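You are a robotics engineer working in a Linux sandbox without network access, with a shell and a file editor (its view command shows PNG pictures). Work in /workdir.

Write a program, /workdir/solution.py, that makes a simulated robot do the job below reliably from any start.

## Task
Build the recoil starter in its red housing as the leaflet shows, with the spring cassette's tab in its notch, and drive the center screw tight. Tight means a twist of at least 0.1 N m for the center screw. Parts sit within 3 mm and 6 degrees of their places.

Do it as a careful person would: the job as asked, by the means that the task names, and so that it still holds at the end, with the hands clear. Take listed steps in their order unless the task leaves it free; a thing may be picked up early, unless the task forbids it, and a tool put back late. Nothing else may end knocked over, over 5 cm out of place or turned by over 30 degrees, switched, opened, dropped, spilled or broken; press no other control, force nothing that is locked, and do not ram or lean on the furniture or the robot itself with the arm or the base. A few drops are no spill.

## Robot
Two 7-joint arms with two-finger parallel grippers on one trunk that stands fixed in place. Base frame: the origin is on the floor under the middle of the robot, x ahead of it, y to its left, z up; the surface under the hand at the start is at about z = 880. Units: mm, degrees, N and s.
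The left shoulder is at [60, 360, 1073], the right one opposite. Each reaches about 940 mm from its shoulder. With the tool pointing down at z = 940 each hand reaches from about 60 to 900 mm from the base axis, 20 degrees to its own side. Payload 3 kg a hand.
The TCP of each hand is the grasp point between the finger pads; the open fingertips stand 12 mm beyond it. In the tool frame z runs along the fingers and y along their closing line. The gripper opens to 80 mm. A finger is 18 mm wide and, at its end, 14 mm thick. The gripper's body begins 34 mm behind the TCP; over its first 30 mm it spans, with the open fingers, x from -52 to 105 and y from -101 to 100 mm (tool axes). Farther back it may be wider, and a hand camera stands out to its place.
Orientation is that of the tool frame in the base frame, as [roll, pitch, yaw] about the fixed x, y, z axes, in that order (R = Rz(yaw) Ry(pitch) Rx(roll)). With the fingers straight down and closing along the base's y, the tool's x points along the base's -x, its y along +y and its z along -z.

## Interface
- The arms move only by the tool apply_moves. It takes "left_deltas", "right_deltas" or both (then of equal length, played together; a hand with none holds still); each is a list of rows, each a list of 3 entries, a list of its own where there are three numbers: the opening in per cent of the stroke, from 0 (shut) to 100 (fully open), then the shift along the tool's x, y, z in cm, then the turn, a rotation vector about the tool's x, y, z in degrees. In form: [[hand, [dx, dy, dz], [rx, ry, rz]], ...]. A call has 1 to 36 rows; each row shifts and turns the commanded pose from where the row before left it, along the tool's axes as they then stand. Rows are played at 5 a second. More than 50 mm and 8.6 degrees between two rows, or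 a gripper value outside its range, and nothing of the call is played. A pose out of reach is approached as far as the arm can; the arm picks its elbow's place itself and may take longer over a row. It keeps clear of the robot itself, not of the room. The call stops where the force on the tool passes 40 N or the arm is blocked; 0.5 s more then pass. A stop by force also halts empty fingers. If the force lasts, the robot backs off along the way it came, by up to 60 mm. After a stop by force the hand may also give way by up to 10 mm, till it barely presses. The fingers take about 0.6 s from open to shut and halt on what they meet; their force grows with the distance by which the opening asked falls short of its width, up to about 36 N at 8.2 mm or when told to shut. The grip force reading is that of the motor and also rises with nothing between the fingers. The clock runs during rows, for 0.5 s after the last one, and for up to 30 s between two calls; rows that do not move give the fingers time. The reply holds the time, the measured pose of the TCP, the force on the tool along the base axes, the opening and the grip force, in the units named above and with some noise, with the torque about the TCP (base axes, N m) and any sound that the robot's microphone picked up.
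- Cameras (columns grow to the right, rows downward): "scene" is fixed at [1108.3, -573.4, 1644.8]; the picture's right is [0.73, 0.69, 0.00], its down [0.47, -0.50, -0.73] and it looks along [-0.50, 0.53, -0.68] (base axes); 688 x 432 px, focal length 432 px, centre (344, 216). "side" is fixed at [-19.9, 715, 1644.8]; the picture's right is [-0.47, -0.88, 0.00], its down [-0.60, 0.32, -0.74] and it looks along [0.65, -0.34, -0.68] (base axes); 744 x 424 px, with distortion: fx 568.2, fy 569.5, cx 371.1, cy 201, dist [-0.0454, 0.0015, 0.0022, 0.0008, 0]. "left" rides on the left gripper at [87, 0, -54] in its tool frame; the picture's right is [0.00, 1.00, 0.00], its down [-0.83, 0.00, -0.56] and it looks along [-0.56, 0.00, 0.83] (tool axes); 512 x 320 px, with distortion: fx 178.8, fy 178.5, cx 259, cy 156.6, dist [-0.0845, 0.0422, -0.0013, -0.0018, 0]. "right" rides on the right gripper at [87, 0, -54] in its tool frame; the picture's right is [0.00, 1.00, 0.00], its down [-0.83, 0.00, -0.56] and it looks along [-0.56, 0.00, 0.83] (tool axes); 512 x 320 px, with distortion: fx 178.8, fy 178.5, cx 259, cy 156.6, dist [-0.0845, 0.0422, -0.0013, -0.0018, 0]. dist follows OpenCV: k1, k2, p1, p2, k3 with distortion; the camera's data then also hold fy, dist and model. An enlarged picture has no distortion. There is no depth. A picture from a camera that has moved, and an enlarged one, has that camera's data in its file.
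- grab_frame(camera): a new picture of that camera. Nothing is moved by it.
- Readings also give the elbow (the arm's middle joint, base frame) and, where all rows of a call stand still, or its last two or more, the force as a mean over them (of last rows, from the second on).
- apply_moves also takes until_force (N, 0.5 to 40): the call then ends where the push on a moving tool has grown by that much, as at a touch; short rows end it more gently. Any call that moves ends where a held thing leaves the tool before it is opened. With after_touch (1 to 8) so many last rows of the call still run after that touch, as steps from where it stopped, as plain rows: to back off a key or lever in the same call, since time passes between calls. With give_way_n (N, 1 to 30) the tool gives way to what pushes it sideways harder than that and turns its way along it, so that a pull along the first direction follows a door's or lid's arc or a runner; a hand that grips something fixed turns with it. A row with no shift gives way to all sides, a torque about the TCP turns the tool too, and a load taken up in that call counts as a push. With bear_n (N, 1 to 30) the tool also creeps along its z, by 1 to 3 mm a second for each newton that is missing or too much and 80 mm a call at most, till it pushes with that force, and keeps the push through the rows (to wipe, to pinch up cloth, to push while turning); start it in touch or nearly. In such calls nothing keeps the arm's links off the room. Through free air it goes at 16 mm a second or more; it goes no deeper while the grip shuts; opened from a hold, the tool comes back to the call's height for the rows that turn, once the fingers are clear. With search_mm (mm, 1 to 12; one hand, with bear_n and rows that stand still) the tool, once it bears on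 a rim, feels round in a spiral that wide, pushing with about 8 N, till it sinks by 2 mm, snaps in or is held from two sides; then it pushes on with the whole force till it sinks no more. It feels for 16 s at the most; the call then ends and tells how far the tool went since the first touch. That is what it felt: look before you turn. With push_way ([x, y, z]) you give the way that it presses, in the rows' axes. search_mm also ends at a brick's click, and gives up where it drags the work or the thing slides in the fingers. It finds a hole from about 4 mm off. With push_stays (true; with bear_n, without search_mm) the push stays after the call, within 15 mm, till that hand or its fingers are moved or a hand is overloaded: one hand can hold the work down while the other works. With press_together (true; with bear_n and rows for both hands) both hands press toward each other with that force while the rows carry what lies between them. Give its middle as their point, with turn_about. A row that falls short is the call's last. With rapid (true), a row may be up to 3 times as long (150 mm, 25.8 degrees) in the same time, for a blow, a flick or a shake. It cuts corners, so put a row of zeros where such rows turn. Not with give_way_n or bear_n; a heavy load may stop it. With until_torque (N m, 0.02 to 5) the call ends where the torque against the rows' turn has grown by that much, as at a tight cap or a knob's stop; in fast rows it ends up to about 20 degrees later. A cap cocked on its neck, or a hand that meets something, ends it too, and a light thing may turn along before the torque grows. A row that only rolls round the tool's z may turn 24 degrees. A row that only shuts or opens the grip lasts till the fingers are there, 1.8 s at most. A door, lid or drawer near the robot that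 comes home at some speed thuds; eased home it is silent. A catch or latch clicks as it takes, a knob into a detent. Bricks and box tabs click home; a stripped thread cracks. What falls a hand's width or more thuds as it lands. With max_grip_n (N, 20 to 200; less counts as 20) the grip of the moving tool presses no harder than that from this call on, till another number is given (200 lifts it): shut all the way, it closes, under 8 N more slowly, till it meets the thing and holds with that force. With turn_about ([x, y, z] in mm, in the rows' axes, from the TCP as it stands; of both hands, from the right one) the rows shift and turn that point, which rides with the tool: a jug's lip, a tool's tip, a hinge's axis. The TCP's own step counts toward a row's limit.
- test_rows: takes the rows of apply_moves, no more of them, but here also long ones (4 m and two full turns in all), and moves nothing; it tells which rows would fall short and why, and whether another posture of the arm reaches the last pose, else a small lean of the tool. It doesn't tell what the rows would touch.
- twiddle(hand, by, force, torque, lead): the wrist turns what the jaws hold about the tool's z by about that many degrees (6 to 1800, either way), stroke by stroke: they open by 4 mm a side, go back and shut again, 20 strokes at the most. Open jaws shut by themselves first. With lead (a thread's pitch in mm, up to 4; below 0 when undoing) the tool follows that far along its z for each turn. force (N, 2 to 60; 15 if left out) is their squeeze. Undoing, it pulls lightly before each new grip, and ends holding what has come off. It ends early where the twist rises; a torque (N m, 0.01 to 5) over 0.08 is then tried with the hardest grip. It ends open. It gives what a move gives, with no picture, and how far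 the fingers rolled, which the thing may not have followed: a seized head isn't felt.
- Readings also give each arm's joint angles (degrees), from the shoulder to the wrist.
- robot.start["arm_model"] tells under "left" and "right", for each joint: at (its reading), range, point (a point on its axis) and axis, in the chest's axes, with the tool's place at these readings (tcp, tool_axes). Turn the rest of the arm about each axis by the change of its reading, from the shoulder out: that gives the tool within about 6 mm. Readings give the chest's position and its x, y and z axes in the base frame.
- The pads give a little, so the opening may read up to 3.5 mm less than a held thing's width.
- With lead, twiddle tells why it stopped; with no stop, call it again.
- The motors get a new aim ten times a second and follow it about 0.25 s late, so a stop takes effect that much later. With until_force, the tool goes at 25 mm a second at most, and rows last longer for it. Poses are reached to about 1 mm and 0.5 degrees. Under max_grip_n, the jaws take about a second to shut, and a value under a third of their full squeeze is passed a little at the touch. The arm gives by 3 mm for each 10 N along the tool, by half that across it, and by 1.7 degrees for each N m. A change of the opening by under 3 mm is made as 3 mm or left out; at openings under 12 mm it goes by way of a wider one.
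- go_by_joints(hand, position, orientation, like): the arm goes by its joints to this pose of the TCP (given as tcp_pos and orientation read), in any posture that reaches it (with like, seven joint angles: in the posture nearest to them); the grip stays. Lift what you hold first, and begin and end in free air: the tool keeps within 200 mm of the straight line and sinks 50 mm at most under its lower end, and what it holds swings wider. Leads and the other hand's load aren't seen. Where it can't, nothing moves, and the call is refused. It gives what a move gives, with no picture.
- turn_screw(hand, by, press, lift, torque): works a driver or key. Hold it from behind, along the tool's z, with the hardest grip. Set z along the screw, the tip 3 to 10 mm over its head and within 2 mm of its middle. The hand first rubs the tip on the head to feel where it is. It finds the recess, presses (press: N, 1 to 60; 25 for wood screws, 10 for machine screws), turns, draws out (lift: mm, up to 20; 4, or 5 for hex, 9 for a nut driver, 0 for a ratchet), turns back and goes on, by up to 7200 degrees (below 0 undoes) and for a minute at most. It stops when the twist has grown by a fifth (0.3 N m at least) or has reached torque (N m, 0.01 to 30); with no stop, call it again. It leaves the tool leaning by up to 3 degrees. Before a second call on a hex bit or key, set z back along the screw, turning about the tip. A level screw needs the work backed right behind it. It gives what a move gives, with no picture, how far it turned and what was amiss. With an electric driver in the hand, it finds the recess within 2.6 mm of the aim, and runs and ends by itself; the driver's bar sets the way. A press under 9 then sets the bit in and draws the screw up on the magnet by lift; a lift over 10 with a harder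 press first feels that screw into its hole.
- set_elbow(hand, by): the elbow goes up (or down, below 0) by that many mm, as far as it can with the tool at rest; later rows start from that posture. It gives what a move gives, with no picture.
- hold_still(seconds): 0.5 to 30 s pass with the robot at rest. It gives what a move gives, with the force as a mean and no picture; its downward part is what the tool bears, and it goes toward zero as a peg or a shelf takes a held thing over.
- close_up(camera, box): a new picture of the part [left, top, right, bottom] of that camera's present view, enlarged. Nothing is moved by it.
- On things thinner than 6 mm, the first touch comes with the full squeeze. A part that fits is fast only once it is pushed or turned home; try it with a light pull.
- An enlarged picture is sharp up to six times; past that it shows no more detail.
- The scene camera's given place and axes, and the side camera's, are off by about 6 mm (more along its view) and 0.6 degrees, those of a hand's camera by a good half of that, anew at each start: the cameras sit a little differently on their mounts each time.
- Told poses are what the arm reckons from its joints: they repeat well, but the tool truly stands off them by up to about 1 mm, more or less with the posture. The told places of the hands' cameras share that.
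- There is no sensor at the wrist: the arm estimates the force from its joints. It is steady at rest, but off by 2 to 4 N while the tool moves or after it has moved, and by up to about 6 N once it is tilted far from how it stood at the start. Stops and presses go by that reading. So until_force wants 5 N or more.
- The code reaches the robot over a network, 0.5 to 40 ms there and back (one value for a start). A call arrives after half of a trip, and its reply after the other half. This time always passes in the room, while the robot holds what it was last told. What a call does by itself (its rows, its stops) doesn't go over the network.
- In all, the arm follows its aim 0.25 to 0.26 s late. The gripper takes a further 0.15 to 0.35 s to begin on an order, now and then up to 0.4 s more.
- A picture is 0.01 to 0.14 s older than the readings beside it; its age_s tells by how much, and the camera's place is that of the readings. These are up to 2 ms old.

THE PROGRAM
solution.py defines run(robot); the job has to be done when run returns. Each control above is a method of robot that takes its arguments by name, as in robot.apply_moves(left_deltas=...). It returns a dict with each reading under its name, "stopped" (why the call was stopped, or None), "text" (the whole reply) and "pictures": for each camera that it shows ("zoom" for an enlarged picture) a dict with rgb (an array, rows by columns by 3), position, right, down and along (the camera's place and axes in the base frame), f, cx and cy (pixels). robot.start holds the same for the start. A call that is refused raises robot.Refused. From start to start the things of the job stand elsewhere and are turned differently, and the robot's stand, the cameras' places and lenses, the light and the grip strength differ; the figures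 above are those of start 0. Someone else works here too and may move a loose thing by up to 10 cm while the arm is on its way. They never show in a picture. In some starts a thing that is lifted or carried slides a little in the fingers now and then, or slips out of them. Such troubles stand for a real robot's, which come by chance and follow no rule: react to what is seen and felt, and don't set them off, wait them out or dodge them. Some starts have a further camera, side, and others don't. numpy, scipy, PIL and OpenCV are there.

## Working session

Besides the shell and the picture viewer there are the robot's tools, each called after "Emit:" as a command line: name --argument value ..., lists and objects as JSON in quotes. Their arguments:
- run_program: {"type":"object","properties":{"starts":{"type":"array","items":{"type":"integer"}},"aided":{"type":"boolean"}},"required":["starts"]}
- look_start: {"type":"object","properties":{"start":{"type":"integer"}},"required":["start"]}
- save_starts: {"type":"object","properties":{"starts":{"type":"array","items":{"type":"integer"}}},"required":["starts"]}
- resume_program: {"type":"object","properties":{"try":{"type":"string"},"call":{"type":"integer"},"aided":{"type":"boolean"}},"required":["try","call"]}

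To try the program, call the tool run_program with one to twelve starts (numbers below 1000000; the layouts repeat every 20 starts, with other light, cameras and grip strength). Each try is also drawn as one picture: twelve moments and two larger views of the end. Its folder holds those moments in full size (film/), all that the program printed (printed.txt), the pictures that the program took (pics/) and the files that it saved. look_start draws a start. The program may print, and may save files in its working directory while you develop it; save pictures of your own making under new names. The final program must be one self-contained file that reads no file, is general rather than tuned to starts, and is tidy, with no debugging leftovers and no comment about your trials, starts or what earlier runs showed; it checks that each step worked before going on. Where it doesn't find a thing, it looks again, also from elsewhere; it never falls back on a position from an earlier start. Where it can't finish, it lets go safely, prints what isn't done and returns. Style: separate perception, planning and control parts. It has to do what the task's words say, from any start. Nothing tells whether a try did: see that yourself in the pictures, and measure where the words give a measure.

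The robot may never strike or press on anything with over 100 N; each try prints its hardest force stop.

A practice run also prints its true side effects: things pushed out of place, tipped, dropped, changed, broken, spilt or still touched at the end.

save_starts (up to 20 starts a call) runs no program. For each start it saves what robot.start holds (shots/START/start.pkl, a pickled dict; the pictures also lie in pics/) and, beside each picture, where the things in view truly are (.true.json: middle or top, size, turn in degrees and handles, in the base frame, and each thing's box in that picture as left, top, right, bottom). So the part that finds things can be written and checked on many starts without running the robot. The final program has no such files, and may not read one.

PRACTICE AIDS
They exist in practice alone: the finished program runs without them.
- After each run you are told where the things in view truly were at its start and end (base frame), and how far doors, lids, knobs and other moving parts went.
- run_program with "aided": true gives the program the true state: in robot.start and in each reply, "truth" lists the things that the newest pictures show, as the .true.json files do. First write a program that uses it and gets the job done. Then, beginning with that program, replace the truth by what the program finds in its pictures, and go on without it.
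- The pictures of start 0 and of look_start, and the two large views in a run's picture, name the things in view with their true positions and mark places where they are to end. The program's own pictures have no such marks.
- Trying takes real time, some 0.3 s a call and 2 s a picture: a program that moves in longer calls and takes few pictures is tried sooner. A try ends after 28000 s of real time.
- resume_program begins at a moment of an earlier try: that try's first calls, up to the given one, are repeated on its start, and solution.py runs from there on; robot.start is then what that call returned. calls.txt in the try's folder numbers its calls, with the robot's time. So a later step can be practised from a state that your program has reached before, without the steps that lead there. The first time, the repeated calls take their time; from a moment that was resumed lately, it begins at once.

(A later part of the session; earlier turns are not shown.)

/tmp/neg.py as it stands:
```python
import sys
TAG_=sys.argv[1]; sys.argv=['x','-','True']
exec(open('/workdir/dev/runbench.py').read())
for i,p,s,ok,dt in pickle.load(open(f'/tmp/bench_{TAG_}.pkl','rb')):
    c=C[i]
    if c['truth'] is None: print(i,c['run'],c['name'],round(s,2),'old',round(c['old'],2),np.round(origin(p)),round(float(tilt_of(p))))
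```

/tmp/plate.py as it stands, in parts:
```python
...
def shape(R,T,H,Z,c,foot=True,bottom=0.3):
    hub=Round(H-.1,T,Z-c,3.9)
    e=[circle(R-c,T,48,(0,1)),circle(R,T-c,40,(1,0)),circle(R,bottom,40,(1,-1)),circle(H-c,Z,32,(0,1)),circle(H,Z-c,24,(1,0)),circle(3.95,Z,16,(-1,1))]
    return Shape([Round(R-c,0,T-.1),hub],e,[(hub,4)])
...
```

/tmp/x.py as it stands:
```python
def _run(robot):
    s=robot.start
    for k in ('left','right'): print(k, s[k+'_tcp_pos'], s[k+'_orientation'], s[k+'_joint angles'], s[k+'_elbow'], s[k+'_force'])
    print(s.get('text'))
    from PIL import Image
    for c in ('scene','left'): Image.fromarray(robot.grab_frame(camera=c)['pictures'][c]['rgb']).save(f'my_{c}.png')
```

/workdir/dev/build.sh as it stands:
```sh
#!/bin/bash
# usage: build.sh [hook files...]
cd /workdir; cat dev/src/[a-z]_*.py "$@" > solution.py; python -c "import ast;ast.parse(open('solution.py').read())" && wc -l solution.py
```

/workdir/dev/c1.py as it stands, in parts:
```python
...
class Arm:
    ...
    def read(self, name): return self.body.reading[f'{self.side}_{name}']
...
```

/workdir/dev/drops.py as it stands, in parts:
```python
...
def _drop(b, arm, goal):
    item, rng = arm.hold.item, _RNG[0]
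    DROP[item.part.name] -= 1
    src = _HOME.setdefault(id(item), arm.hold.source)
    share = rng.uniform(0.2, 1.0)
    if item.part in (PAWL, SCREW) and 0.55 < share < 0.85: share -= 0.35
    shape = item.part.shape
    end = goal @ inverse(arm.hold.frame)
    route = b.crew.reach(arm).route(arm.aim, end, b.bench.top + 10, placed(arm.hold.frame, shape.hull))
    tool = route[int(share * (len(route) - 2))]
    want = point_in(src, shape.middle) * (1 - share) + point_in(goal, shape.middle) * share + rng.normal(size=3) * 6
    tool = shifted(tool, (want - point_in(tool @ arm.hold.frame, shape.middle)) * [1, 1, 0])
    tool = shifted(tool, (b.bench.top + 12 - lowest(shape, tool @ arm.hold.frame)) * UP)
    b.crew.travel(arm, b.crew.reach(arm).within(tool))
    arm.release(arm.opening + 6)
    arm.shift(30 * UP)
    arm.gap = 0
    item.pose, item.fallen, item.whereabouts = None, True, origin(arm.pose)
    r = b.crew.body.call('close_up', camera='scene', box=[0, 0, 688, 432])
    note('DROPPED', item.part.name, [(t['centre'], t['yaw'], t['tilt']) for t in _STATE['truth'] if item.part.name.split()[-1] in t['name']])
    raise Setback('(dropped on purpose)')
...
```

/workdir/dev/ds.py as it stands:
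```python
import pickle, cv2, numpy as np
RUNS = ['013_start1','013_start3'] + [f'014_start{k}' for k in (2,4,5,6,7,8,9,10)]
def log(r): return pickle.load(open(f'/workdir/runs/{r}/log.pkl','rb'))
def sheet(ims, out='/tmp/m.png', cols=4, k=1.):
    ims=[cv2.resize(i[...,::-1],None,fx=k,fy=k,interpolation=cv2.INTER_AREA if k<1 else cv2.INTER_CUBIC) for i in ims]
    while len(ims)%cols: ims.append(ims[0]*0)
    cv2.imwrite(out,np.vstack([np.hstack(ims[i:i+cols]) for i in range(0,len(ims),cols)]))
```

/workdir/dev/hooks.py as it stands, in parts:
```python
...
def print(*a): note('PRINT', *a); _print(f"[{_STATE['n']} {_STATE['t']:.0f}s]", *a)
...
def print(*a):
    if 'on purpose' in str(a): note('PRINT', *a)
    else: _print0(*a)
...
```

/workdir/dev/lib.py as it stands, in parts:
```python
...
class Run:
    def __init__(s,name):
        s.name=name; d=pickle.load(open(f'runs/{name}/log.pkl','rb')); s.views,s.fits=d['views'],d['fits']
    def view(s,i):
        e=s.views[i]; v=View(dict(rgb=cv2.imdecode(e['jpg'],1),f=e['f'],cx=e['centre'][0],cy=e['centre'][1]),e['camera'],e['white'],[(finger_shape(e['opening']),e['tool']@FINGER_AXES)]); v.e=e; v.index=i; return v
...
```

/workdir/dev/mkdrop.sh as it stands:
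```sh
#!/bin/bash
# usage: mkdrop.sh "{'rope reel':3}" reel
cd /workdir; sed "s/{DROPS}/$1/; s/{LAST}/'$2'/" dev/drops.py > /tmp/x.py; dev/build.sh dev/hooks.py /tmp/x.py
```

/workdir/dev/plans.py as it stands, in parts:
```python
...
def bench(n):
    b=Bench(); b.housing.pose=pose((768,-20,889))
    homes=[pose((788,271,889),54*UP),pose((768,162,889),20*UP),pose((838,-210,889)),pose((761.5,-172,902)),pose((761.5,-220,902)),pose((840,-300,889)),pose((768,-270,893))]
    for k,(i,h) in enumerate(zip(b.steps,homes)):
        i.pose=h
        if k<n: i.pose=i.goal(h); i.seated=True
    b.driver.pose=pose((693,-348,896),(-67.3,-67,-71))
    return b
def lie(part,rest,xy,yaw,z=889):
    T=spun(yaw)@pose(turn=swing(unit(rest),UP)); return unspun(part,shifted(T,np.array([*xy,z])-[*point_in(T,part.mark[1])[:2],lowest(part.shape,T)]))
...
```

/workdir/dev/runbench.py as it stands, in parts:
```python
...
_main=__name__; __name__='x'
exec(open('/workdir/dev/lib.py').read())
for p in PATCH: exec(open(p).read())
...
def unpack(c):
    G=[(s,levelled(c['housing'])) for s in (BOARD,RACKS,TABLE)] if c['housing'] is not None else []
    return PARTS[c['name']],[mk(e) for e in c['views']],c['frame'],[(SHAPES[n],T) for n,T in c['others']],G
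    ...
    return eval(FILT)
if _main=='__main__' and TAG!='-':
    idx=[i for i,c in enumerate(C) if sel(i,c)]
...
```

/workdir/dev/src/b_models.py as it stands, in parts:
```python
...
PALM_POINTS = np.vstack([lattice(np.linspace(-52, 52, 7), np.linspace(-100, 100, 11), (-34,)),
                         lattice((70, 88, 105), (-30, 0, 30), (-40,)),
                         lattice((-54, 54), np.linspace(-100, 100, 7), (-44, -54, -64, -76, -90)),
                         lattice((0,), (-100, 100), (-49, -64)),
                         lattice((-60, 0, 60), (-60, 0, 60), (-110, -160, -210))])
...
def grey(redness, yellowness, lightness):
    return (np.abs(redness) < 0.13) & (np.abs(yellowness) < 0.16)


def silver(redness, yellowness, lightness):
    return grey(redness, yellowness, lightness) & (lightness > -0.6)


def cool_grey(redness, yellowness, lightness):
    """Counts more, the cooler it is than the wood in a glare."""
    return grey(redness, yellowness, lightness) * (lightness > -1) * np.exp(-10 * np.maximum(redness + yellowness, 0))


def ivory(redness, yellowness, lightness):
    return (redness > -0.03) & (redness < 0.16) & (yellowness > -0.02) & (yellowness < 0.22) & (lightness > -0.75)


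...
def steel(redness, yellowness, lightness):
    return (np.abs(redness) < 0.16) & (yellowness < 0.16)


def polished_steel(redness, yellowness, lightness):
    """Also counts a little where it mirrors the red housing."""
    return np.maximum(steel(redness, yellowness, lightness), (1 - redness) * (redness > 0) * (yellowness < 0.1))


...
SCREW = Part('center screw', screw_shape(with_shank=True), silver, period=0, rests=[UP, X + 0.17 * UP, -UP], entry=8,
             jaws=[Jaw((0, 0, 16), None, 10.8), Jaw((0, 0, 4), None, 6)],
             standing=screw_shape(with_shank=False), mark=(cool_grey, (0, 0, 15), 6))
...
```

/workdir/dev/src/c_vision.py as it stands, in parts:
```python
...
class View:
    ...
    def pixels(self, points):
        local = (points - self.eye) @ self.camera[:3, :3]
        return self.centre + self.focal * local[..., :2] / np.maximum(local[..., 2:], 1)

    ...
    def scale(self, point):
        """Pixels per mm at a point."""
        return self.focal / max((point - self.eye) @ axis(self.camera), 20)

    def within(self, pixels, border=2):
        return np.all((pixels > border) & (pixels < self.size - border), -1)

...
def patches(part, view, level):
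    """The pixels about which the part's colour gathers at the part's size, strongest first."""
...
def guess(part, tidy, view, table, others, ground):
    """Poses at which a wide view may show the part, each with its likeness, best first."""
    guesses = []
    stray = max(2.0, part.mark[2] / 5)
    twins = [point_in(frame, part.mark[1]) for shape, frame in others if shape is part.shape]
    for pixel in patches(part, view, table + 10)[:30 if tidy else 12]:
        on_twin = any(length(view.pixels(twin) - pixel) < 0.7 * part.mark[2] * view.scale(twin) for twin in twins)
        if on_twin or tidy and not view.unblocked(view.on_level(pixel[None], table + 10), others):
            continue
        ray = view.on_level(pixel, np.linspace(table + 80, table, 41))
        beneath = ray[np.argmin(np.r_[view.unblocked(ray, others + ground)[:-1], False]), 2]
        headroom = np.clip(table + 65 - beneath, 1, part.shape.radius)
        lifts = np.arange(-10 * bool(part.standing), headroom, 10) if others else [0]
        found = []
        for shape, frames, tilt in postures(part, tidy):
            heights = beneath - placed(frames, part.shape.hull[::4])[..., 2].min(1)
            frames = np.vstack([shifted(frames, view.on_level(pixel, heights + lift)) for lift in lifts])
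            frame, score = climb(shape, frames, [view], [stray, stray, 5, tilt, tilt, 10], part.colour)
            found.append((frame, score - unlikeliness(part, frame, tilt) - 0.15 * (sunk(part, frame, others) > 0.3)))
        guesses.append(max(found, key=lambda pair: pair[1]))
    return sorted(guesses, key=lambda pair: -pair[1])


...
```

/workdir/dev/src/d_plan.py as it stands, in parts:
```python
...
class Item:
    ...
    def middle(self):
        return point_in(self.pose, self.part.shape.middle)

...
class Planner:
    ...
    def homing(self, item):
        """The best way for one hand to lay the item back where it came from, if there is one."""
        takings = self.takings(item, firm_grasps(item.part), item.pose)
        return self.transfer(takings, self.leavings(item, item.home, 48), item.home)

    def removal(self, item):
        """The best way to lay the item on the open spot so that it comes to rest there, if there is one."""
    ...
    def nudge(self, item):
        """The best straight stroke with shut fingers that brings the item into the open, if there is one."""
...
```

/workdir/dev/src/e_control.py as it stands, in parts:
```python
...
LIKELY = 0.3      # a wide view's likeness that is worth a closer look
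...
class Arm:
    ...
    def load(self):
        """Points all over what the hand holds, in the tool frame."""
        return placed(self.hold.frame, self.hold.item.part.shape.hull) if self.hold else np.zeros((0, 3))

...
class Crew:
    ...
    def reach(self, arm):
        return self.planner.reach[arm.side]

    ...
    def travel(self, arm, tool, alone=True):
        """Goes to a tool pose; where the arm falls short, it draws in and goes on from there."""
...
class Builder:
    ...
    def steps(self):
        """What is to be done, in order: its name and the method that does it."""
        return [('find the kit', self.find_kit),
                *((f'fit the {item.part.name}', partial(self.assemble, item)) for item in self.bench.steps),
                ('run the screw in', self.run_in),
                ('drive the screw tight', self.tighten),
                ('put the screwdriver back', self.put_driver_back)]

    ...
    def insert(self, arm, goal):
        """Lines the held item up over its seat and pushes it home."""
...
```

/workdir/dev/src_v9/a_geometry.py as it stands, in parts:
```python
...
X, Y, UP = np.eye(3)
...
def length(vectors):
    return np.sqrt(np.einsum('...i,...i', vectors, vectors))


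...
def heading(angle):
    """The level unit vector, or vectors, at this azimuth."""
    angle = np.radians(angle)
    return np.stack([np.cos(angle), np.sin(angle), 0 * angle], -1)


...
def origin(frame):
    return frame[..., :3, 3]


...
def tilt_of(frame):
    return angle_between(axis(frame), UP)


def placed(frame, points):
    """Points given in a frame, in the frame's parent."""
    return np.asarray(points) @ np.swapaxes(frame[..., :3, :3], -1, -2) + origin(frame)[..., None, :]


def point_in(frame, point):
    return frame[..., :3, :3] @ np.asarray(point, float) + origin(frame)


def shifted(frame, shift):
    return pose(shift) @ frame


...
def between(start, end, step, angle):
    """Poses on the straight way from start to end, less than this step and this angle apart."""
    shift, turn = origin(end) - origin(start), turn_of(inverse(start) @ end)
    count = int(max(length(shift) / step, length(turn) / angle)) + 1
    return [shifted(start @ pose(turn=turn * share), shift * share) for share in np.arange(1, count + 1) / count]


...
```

View /tmp/m.png

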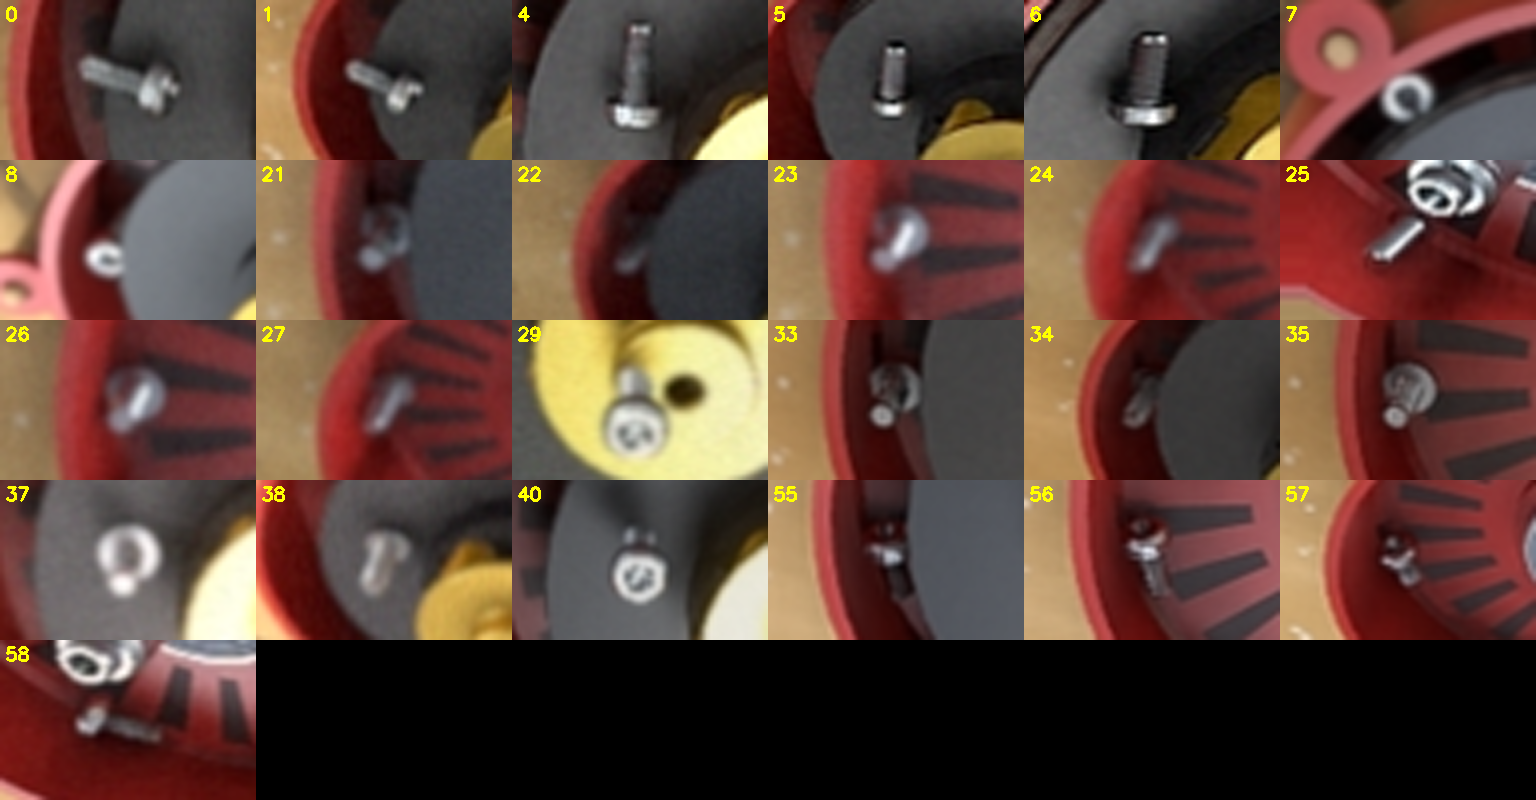

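```bash
cd /workdir; cat > /tmp/gb2.py <<'EOF'
import sys
PATCH_=sys.argv[1:]; sys.argv=['x','-','True']+PATCH_
exec(open('/workdir/dev/runbench.py').read())
GS=pickle.load(open('/tmp/gset2.pkl','rb'))
def g1(i):
    c=GS[i]; P,V,F,O,G=unpack(c); gs=guess(P,False,V[0],origin(c['housing'])[2]-9,O,G)
    d=[length(point_in(f,P.shape.middle)-c['truth'][0]) for f,s in gs]
    u=V[0].pixels(np.array(c['truth'][0])); px=patches(P,V[0],890); pk=np.nonzero(length(px-u)<12*V[0].scale(np.array(c['truth'][0])))[0]
    k=next((k for k in range(len(d)) if length(V[0].pixels(point_in(gs[k][0],P.shape.middle))-u)<12*V[0].scale(np.array(c['truth'][0]))),None)
    r=length((np.array(c['truth'][0])-origin(c['housing']))[:2])
    return i,r<75 and c['truth'][0][2]<910,pk[0] if len(pk) else None,k,gs[k][1] if k is not None else 0,d[k] if k is not None else 0,sum(s>LIKELY for f,s in gs)
sys.modules['x']=sys.modules['__main__']
with mp.get_context('fork').Pool(2) as pool: res=pool.map(g1,range(len(GS)),1)
for inside in (True,False):
    rr=[r for r in res if r[1]==inside]
    print('inside' if inside else 'other',sum(r[4]>LIKELY for r in rr),'of',len(rr),'likely guesses',sum(r[6] for r in rr),' '.join('%d:p%s/%.2f'%(r[0],r[2],r[4]) for r in rr if inside or r[4]<=LIKELY))
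EOF
cat > /tmp/p3.py <<'EOF'
def msilver(redness, yellowness, lightness):
    return np.maximum(silver(redness, yellowness, lightness), np.clip(1 - redness,0,1) * (redness > 0.13) * (yellowness < 0.1))
SCREW.colour=msilver
EOF
cat > /tmp/p4.py <<'EOF'
def mgrey(redness, yellowness, lightness):
    return np.maximum(cool_grey(redness, yellowness, lightness), np.clip(1 - 1.5*redness,0,1) * (redness > 0) * (yellowness < 0.05)*(lightness>-1))
SCREW.mark=(mgrey,*SCREW.mark[1:])
EOF
export OMP_NUM_THREADS=1; python /tmp/gb2.py; python /tmp/gb2.py /tmp/p3.py; python /tmp/gb2.py /tmp/p3.py /tmp/p4.py
```

```text
inside 5 of 16 likely guesses 94 7:p9/0.60 8:p8/0.62 21:p12/0.00 22:pNone/0.00 23:p9/0.37 24:pNone/0.00 25:p10/0.00 26:p8/0.43 27:pNone/0.00 33:p8/0.19 34:pNone/0.00 35:p6/0.52 55:pNone/0.00 56:p11/0.25 57:p14/0.00 58:pNone/0.00
other 29 of 43 likely guesses 222 4:p21/0.00 13:p19/0.00 14:pNone/0.00 17:p20/0.00 18:p17/0.00 19:p17/0.00 37:pNone/0.00 42:pNone/0.00 43:p18/0.00 44:p19/0.00 45:p14/0.00 48:p13/0.00 49:p13/0.00 50:p13/0.00
inside 7 of 16 likely guesses 108 7:p9/0.61 8:p8/0.66 21:p12/0.00 22:pNone/0.00 23:p9/0.58 24:pNone/0.00 25:p10/0.00 26:p8/0.56 27:pNone/0.00 33:p8/0.40 34:pNone/0.00 35:p6/0.60 55:pNone/0.00 56:p11/0.36 57:p14/0.00 58:pNone/0.00
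other 29 of 43 likely guesses 280 4:p21/0.00 13:p19/0.00 14:pNone/0.00 17:p20/0.00 18:p17/0.00 19:p17/0.00 37:pNone/0.00 42:pNone/0.00 43:p18/0.00 44:p19/0.00 45:p14/0.00 48:p13/0.00 49:p13/0.00 50:p13/0.00
inside 9 of 16 likely guesses 107 7:p5/0.59 8:p13/0.00 21:p10/0.31 22:pNone/0.00 23:p1/0.59 24:p6/0.49 25:p8/0.00 26:p2/0.57 27:p6/0.50 33:p7/0.39 34:p8/0.37 35:p1/0.60 55:pNone/0.00 56:p13/0.00 57:p14/0.00 58:p37/0.00
other 31 of 43 likely guesses 275 4:pNone/0.00 6:pNone/0.00 13:p17/0.00 14:pNone/0.00 17:p17/0.00 18:p15/0.00 37:p19/0.00 42:pNone/0.00 43:p16/0.00 44:p16/0.00 45:p13/0.00 50:p12/0.00
```

```bash
cd /workdir; cat > /tmp/ed.py <<'EOF'
import sys; sys.path.insert(0,'/workdir/dev'); from edit import *
sub('c',"patches(part, view, table + 10)[:30 if tidy else 12]:","patches(part, view, table + 10)[:30 if tidy else 24]:")
EOF
python /tmp/ed.py; sed -i "s/sum(r\[4\]>LIKELY for r in rr)/sum(r[4]>LIKELY and r[3]<6 for r in rr),'mean rank',np.mean([r[3] for r in rr if r[4]>LIKELY]).round(2)/" /tmp/gb2.py
export OMP_NUM_THREADS=1; python /tmp/gb2.py; python /tmp/gb2.py /tmp/p3.py; python /tmp/gb2.py /tmp/p3.py /tmp/p4.py
```

```text
inside 3 mean rank 4.4 of 16 likely guesses 130 7:p9/0.60 8:p8/0.62 21:p12/0.14 22:pNone/0.00 23:p9/0.37 24:pNone/0.00 25:p10/0.00 26:p8/0.43 27:pNone/0.00 33:p8/0.19 34:pNone/0.00 35:p6/0.52 55:pNone/0.00 56:p11/0.25 57:p14/0.11 58:pNone/0.00
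other 35 mean rank 1.95 of 43 likely guesses 368 14:pNone/0.00 42:pNone/0.00
inside 6 mean rank 4.11 of 16 likely guesses 154 7:p9/0.61 8:p8/0.66 21:p12/0.31 22:pNone/0.00 23:p9/0.58 24:pNone/0.00 25:p10/0.00 26:p8/0.56 27:pNone/0.00 33:p8/0.40 34:pNone/0.00 35:p6/0.60 55:pNone/0.00 56:p11/0.36 57:p14/0.33 58:pNone/0.00
other 34 mean rank 2.34 of 43 likely guesses 450 14:pNone/0.00 42:pNone/0.00
inside 8 mean rank 4.67 of 16 likely guesses 169 7:p5/0.59 8:p13/0.70 21:p10/0.31 22:pNone/0.00 23:p1/0.59 24:p6/0.49 25:p8/0.00 26:p2/0.57 27:p6/0.50 33:p7/0.39 34:p8/0.37 35:p1/0.60 55:pNone/0.00 56:p13/0.36 57:p14/0.35 58:p37/0.00
other 34 mean rank 1.9 of 43 likely guesses 445 6:pNone/0.00 14:pNone/0.00 42:pNone/0.00
```

```bash
cd /workdir; cat > /tmp/sv.py <<'EOF'
__name__='x'
exec(open('/workdir/dev/lib.py').read())
import re
old=SCREW.mark
exec(open('/tmp/p4.py').read()); new=SCREW.mark
rows=[]
for name in sorted(os.listdir('runs')):
    if name<'033' or not os.path.exists(f'runs/{name}/log.pkl'): continue
    ev=open(f'runs/{name}/events.txt').read()
    ids=[int(m) for m in re.findall(r'guess center screw (\d+)',ev)]
    if len(ids)<2: continue
    try: R=Run(name)
    except Exception: continue
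    v=R.view(ids[1])
    if 'survey' not in v.e['tags']: continue
    p=np.array([768,-270,910.]); out=[]
    for m in (old,new):
        SCREW.mark=m; px=patches(SCREW,v,890); pk=np.nonzero(length(px-v.pixels(p))<10*v.scale(p))[0]; out.append(int(pk[0]) if len(pk) else -1)
    rows.append(tuple(out))
print(rows)
EOF
export OMP_NUM_THREADS=1; python /tmp/sv.py; python dev/runbench.py s1 "name=='center screw'" /tmp/p3.py /tmp/p4.py; python /tmp/neg.py s1
```

```text
[(0, 0), (1, 2), (1, 1), (0, 1), (1, 1), (1, 1), (0, 0), (0, 0), (0, 1), (0, 1), (1, 1), (1, 1), (1, 1), (1, 1), (0, 0), (0, 0), (0, 2), (1, 1), (0, 1), (1, 1), (0, 1), (1, 1), (0, 1), (1, 1), (0, 1), (1, 0), (0, 0), (1, 1), (1, 0), (0, 1), (0, 1), (1, 0), (0, 1), (1, 0), (1, 1), (1, 1), (1, 1), (1, 1), (1, 1), (0, 0), (0, 1), (1, 1), (1, 1), (1, 0), (1, 0), (1, 1), (1, 1), (1, 1), (1, 1), (1, 1), (1, 0), (1, 1), (0, 1), (1, 1), (1, 1), (0, 1), (0, 1), (6, 3), (1, 1), (0, 1), (2, 6), (1, 1), (6, 4), (1, 1), (1, 1), (3, 3)]
('center screw', 'flat') {'n': 56, 'right>.42': 1, 'right>.56': 54, 'wrong<': 1}
('center screw', 'neg') {'n': 6, 'wrong<': 6}
('center screw', 'odd') {'n': 39, 'right<': 1, 'right>.42': 13, 'right>.56': 24, 'wrong<': 1}
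time 2.7332705111287128
749 041_start109 center screw 0.16 old 0.39 [685. 260. 880.] 28
753 041_start111 center screw 0.25 old 0.39 [688. 262. 875.] 28
772 051_start120 center screw 0.3 old 0.33 [806.  49. 894.] 0
773 051_start120 center screw 0.28 old 0.3 [669. 240. 888.] 55
774 051_start120 center screw 0.29 old 0.3 [670. 163. 891.] 80
791 056_start130 center screw 0.26 old 0.47 [766. -23. 921.] 0
```

```bash
cd /workdir; cat > /tmp/ed.py <<'EOF'
import sys; sys.path.insert(0,'/workdir/dev'); from edit import *
between('b','def silver(','def ivory(','''def mirroring(redness, yellowness, lightness):
    """Bare metal that mirrors the red housing counts less, the redder it is."""
    return np.maximum(1 - redness, 0) * (redness > 0.13) * (yellowness < 0.1)


def silver(redness, yellowness, lightness):
    return grey(redness, yellowness, lightness) * (lightness > -0.6) + mirroring(redness, yellowness, lightness)


def cool_grey(redness, yellowness, lightness):
    """Counts more, the cooler it is than the wood in a glare."""
    plain = grey(redness, yellowness, lightness) * np.exp(-10 * np.maximum(redness + yellowness, 0))
    return (plain + mirroring(redness, yellowness, lightness) * (yellowness < 0.05)) * (lightness > -1)


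''')
sub('b','''def polished_steel(redness, yellowness, lightness):
    """Also counts a little where it mirrors the red housing."""
    return np.maximum(steel(redness, yellowness, lightness), (1 - redness) * (redness > 0) * (yellowness < 0.1))
''','''def polished_steel(*tones):
    return np.maximum(steel(*tones), mirroring(*tones))
''')
EOF
python /tmp/ed.py; sed -n '/^def grey/,/^def handle_colours/p' dev/src/b_models.py | head -24; export OMP_NUM_THREADS=1; python /tmp/gb2.py; sed -i 's/^exec(open(.\/tmp\/p4.py.).read()); new/new/' /tmp/sv.py; python /tmp/sv.py | tr -d '()[],' | tr ' ' '\n' | sort -n | uniq -c
```

```text
def grey(redness, yellowness, lightness):
    return (np.abs(redness) < 0.13) & (np.abs(yellowness) < 0.16)


def mirroring(redness, yellowness, lightness):
    """Bare metal that mirrors the red housing counts less, the redder it is."""
    return np.maximum(1 - redness, 0) * (redness > 0.13) * (yellowness < 0.1)


def silver(redness, yellowness, lightness):
    return grey(redness, yellowness, lightness) * (lightness > -0.6) + mirroring(redness, yellowness, lightness)


def cool_grey(redness, yellowness, lightness):
    """Counts more, the cooler it is than the wood in a glare."""
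    plain = grey(redness, yellowness, lightness) * np.exp(-10 * np.maximum(redness + yellowness, 0))
    return (plain + mirroring(redness, yellowness, lightness) * (yellowness < 0.05)) * (lightness > -1)


def ivory(redness, yellowness, lightness):
    return (redness > -0.03) & (redness < 0.16) & (yellowness > -0.02) & (yellowness < 0.22) & (lightness > -0.75)


def bright_ivory(redness, yellowness, lightness):
inside 8 mean rank 4.92 of 16 likely guesses 182 7:p9/0.61 8:p10/0.68 21:p11/0.31 22:pNone/0.00 23:p1/0.44 24:p5/0.49 25:p13/0.00 26:p2/0.57 27:p4/0.50 33:p9/0.40 34:p10/0.37 35:p1/0.60 55:pNone/0.00 56:p10/0.36 57:p15/0.35 58:p42/0.00
other 34 mean rank 2.25 of 43 likely guesses 478 13:p23/0.00 14:pNone/0.00 42:pNone/0.00
     84 0
     38 1
      2 2
      4 3
      2 7
      2 8
```

```bash
cd /workdir; cat dev/plans.py; cat dev/gaps.py | head -45; cat dev/mkgap.sh
```

```text
exec(open('/workdir/dev/lib.py').read())
import time
start=pickle.load(open('shots/0/start.pkl','rb'))
def bench(n):
    b=Bench(); b.housing.pose=pose((768,-20,889))
    homes=[pose((788,271,889),54*UP),pose((768,162,889),20*UP),pose((838,-210,889)),pose((761.5,-172,902)),pose((761.5,-220,902)),pose((840,-300,889)),pose((768,-270,893))]
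    for k,(i,h) in enumerate(zip(b.steps,homes)):
        i.pose=h
        if k<n: i.pose=i.goal(h); i.seated=True
    b.driver.pose=pose((693,-348,896),(-67.3,-67,-71))
    return b
def lie(part,rest,xy,yaw,z=889):
    T=spun(yaw)@pose(turn=swing(unit(rest),UP)); return unspun(part,shifted(T,np.array([*xy,z])-[*point_in(T,part.mark[1])[:2],lowest(part.shape,T)]))
if __name__=='__main__':
  for n,rest,xy,yaw in [(2,UP,(838,-210),0),(3,Y,(755,-117),0),(3,-Y,(810,-150),100),(4,-UP,(730,-150),50),(6,X+.17*UP,(810,-200),30),(6,X+.17*UP,(730,-250),120),(6,-UP,(810,-200),0),(2,X,(830,-170),20),(5,-UP,(830,-250),0)]:
    b=bench(n); P=Planner(start,b); it=b.steps[n]; it.pose=lie(it.part,rest,xy,yaw)
    t=time.time(); p=P.delivery(it); print(it.part.name,rest,xy,'%.1fs'%(time.time()-t))
    if p is None: print('   NONE'); continue
    tilt=lambda T: angle_between(axis(T),-UP).round()
    print('   ',p.side,p.width,'cost %.1f'%p.cost,'tilt',tilt(it.pose@p.grasp),'twist',P.reach[p.side].twist(it.pose@p.grasp).round(),P.reach[p.side].twist(p.goal@p.grasp).round(),'tcp',origin(p.grasp),axis(p.goal@p.grasp),origin(p.goal))
    if p.onward:
        o=p.onward; print('   ',o.side,o.width,'tilt',tilt(o.goal@o.grasp),'twist',P.reach[o.side].twist(p.goal@o.grasp).round(),P.reach[o.side].twist(o.goal@o.grasp).round(),'tcp',origin(o.grasp),axis(p.goal@o.grasp),'angle',angle_between(axis(p.grasp),axis(o.grasp)).round(),'crowd',crowding(p.grasp[None],o.grasp[None],(p.width,o.width)))

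DROP = {DROPS}
LAST = {LAST}
_RNG = []
def _drop(b, arm, goal):
    item, rng = arm.hold.item, _RNG[0]
    shape, centre = item.part.shape, origin(b.bench.housing.pose)
    reach = b.crew.reach(arm)
    for _ in range(200):
        angle = rng.uniform(0, 360)
        radial, tangent = heading(angle), heading(angle + 90)
        frame = goal
        if item.part is PAWL:
            frame = spun(angle + rng.choice([90, -90]))
        if item.part is COLLAR:
            tool = goal @ inverse(arm.hold.frame)
            frame = spun(angle + rng.choice([90, -90]) - azimuth(tool[:3, 1])) @ goal
            frame = pose(turn=tangent * rng.choice([-60, 60])) @ frame
        frame = shifted(frame, centre + 64.5 * radial - point_in(frame, shape.middle))
        frame = shifted(frame, (centre[2] + 36 - lowest(shape, frame)) * UP)
        tool = frame @ inverse(arm.hold.frame)
        room = clearance(tool[None], PALM_POINTS, b.planner.obstacles(item), b.bench.level)[0]
        if np.isfinite(reach.strain(tool, 25)) and reach.strain(tool, 25) < 3 and room > 5: break
    else:
        note('NO WAY TO DROP'); DROP[item.part.name] = 0; return
    b.crew.travel(arm, tool)
    arm.settle(tool, origin(arm.hold.frame))
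    arm.release(arm.opening + 8)
    arm.shift(30 * UP)
    arm.gap = 0
    item.pose, item.fallen, item.whereabouts = None, True, origin(arm.pose)
    r = b.crew.body.call('close_up', camera='scene', box=[0, 0, 688, 432])
    seen = [(t['centre'], t['yaw'], t['tilt']) for t in _STATE['truth'] if item.part.name.split()[-1] in t['name']]
    note('DROPPED', item.part.name, round(angle), seen)
    DROP[item.part.name] -= 1
    raise Setback('(dropped on purpose)')
_old_insert = Builder.insert
def _insert(b, arm, goal):
    if DROP.get(arm.hold.item.part.name) and (arm.hold.item.part is not PAWL or b.bench.pawls[0].seated): _drop(b, arm, goal)
    return _old_insert(b, arm, goal)
Builder.insert = _insert
def _run(robot):
    b = Builder(robot)
    seed = int(robot.start['pictures']['scene']['rgb'].sum()) % 100000
    _RNG.append(np.random.default_rng(seed))
#!/bin/bash
cd /workdir; sed "s/{DROPS}/$1/; s/{LAST}/'$2'/" dev/gaps.py > /tmp/x.py; dev/build.sh dev/hooks.py /tmp/x.py
```

```bash
cd /workdir; cat > /tmp/far.py <<'EOF'
__name__='x'
exec(open('/workdir/dev/plans.py').read())
import multiprocessing as mp
def one(a):
    n,rest,ang,rad,dyaw=a
    b=bench(1); P=Planner(start,b); it=b.steps[n]; it.home=it.pose
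    xy=np.array([768,-20])+heading(ang)[:2]*rad
    it.pose=lie(it.part,rest,xy,ang+dyaw,894)
    if it.part is SCREW: it.pose=shifted(it.pose,np.r_[xy-it.middle[:2],0])
    p=P.homing(it) if (it.part.standing is None or tilt_of(it.pose)<10) else None
    k='home'
    if not p: p=P.removal(it); k='rem'
    if not p: p=P.nudge(it); k='nudge'
    return f'{ang}:{k if p else "NONE"}'
sys.modules['x']=sys.modules['__main__']
one.__module__='__main__'
with mp.get_context('fork').Pool(2) as pool:
    for label,n,rest,rad,dyaw in [('screw lying',6,X+.17*UP,64,0),('screw on head',6,-UP,65,0),('pawl side',3,Y,60,90),('pawl upside',3,-UP,63,90),('collar',2,UP,59,0),('collar edge',2,X,64,90)]:
        print(label,*pool.map(one,[(n,rest,a,rad,dyaw) for a in (-90,-60,-30,0,30,60,90,180)],1),flush=True)
EOF
OMP_NUM_THREADS=1 timeout 570 python /tmp/far.py
```

```text
screw lying -90:rem -60:rem -30:nudge 0:nudge 30:NONE 60:nudge 90:rem 180:rem
screw on head -90:rem -60:rem -30:nudge 0:nudge 30:NONE 60:rem 90:rem 180:rem
pawl side -90:rem -60:rem -30:nudge 0:nudge 30:NONE 60:rem 90:rem 180:rem
pawl upside -90:rem -60:rem -30:rem 0:rem 30:nudge 60:rem 90:rem 180:rem
collar -90:rem -60:rem -30:nudge 0:NONE 30:NONE 60:nudge 90:rem 180:rem
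collar edge -90:rem -60:rem -30:rem 0:rem 30:rem 60:rem 90:rem 180:rem
```

```bash
cd /workdir; python - <<'EOF'
s=open('dev/drops.py').read()
s=s.replace("    b.crew.travel(arm, b.crew.reach(arm).within(tool))","    tool = shifted(tool, max(0, b.bench.top + 12 - placed(tool, PALM_POINTS)[:, 2].min()) * UP)\n    b.crew.travel(arm, b.crew.reach(arm).within(tool))")
open('dev/drops.py','w').write(s)
EOF
cp -r dev/src dev/src_v10; dev/mkdrop.sh "{'spring cassette':1,'rope reel':1,'friction collar':1,'pawl':2,'friction plate':1,'center screw':2,'screwdriver':1}" back
```

```text
2572 solution.py
```

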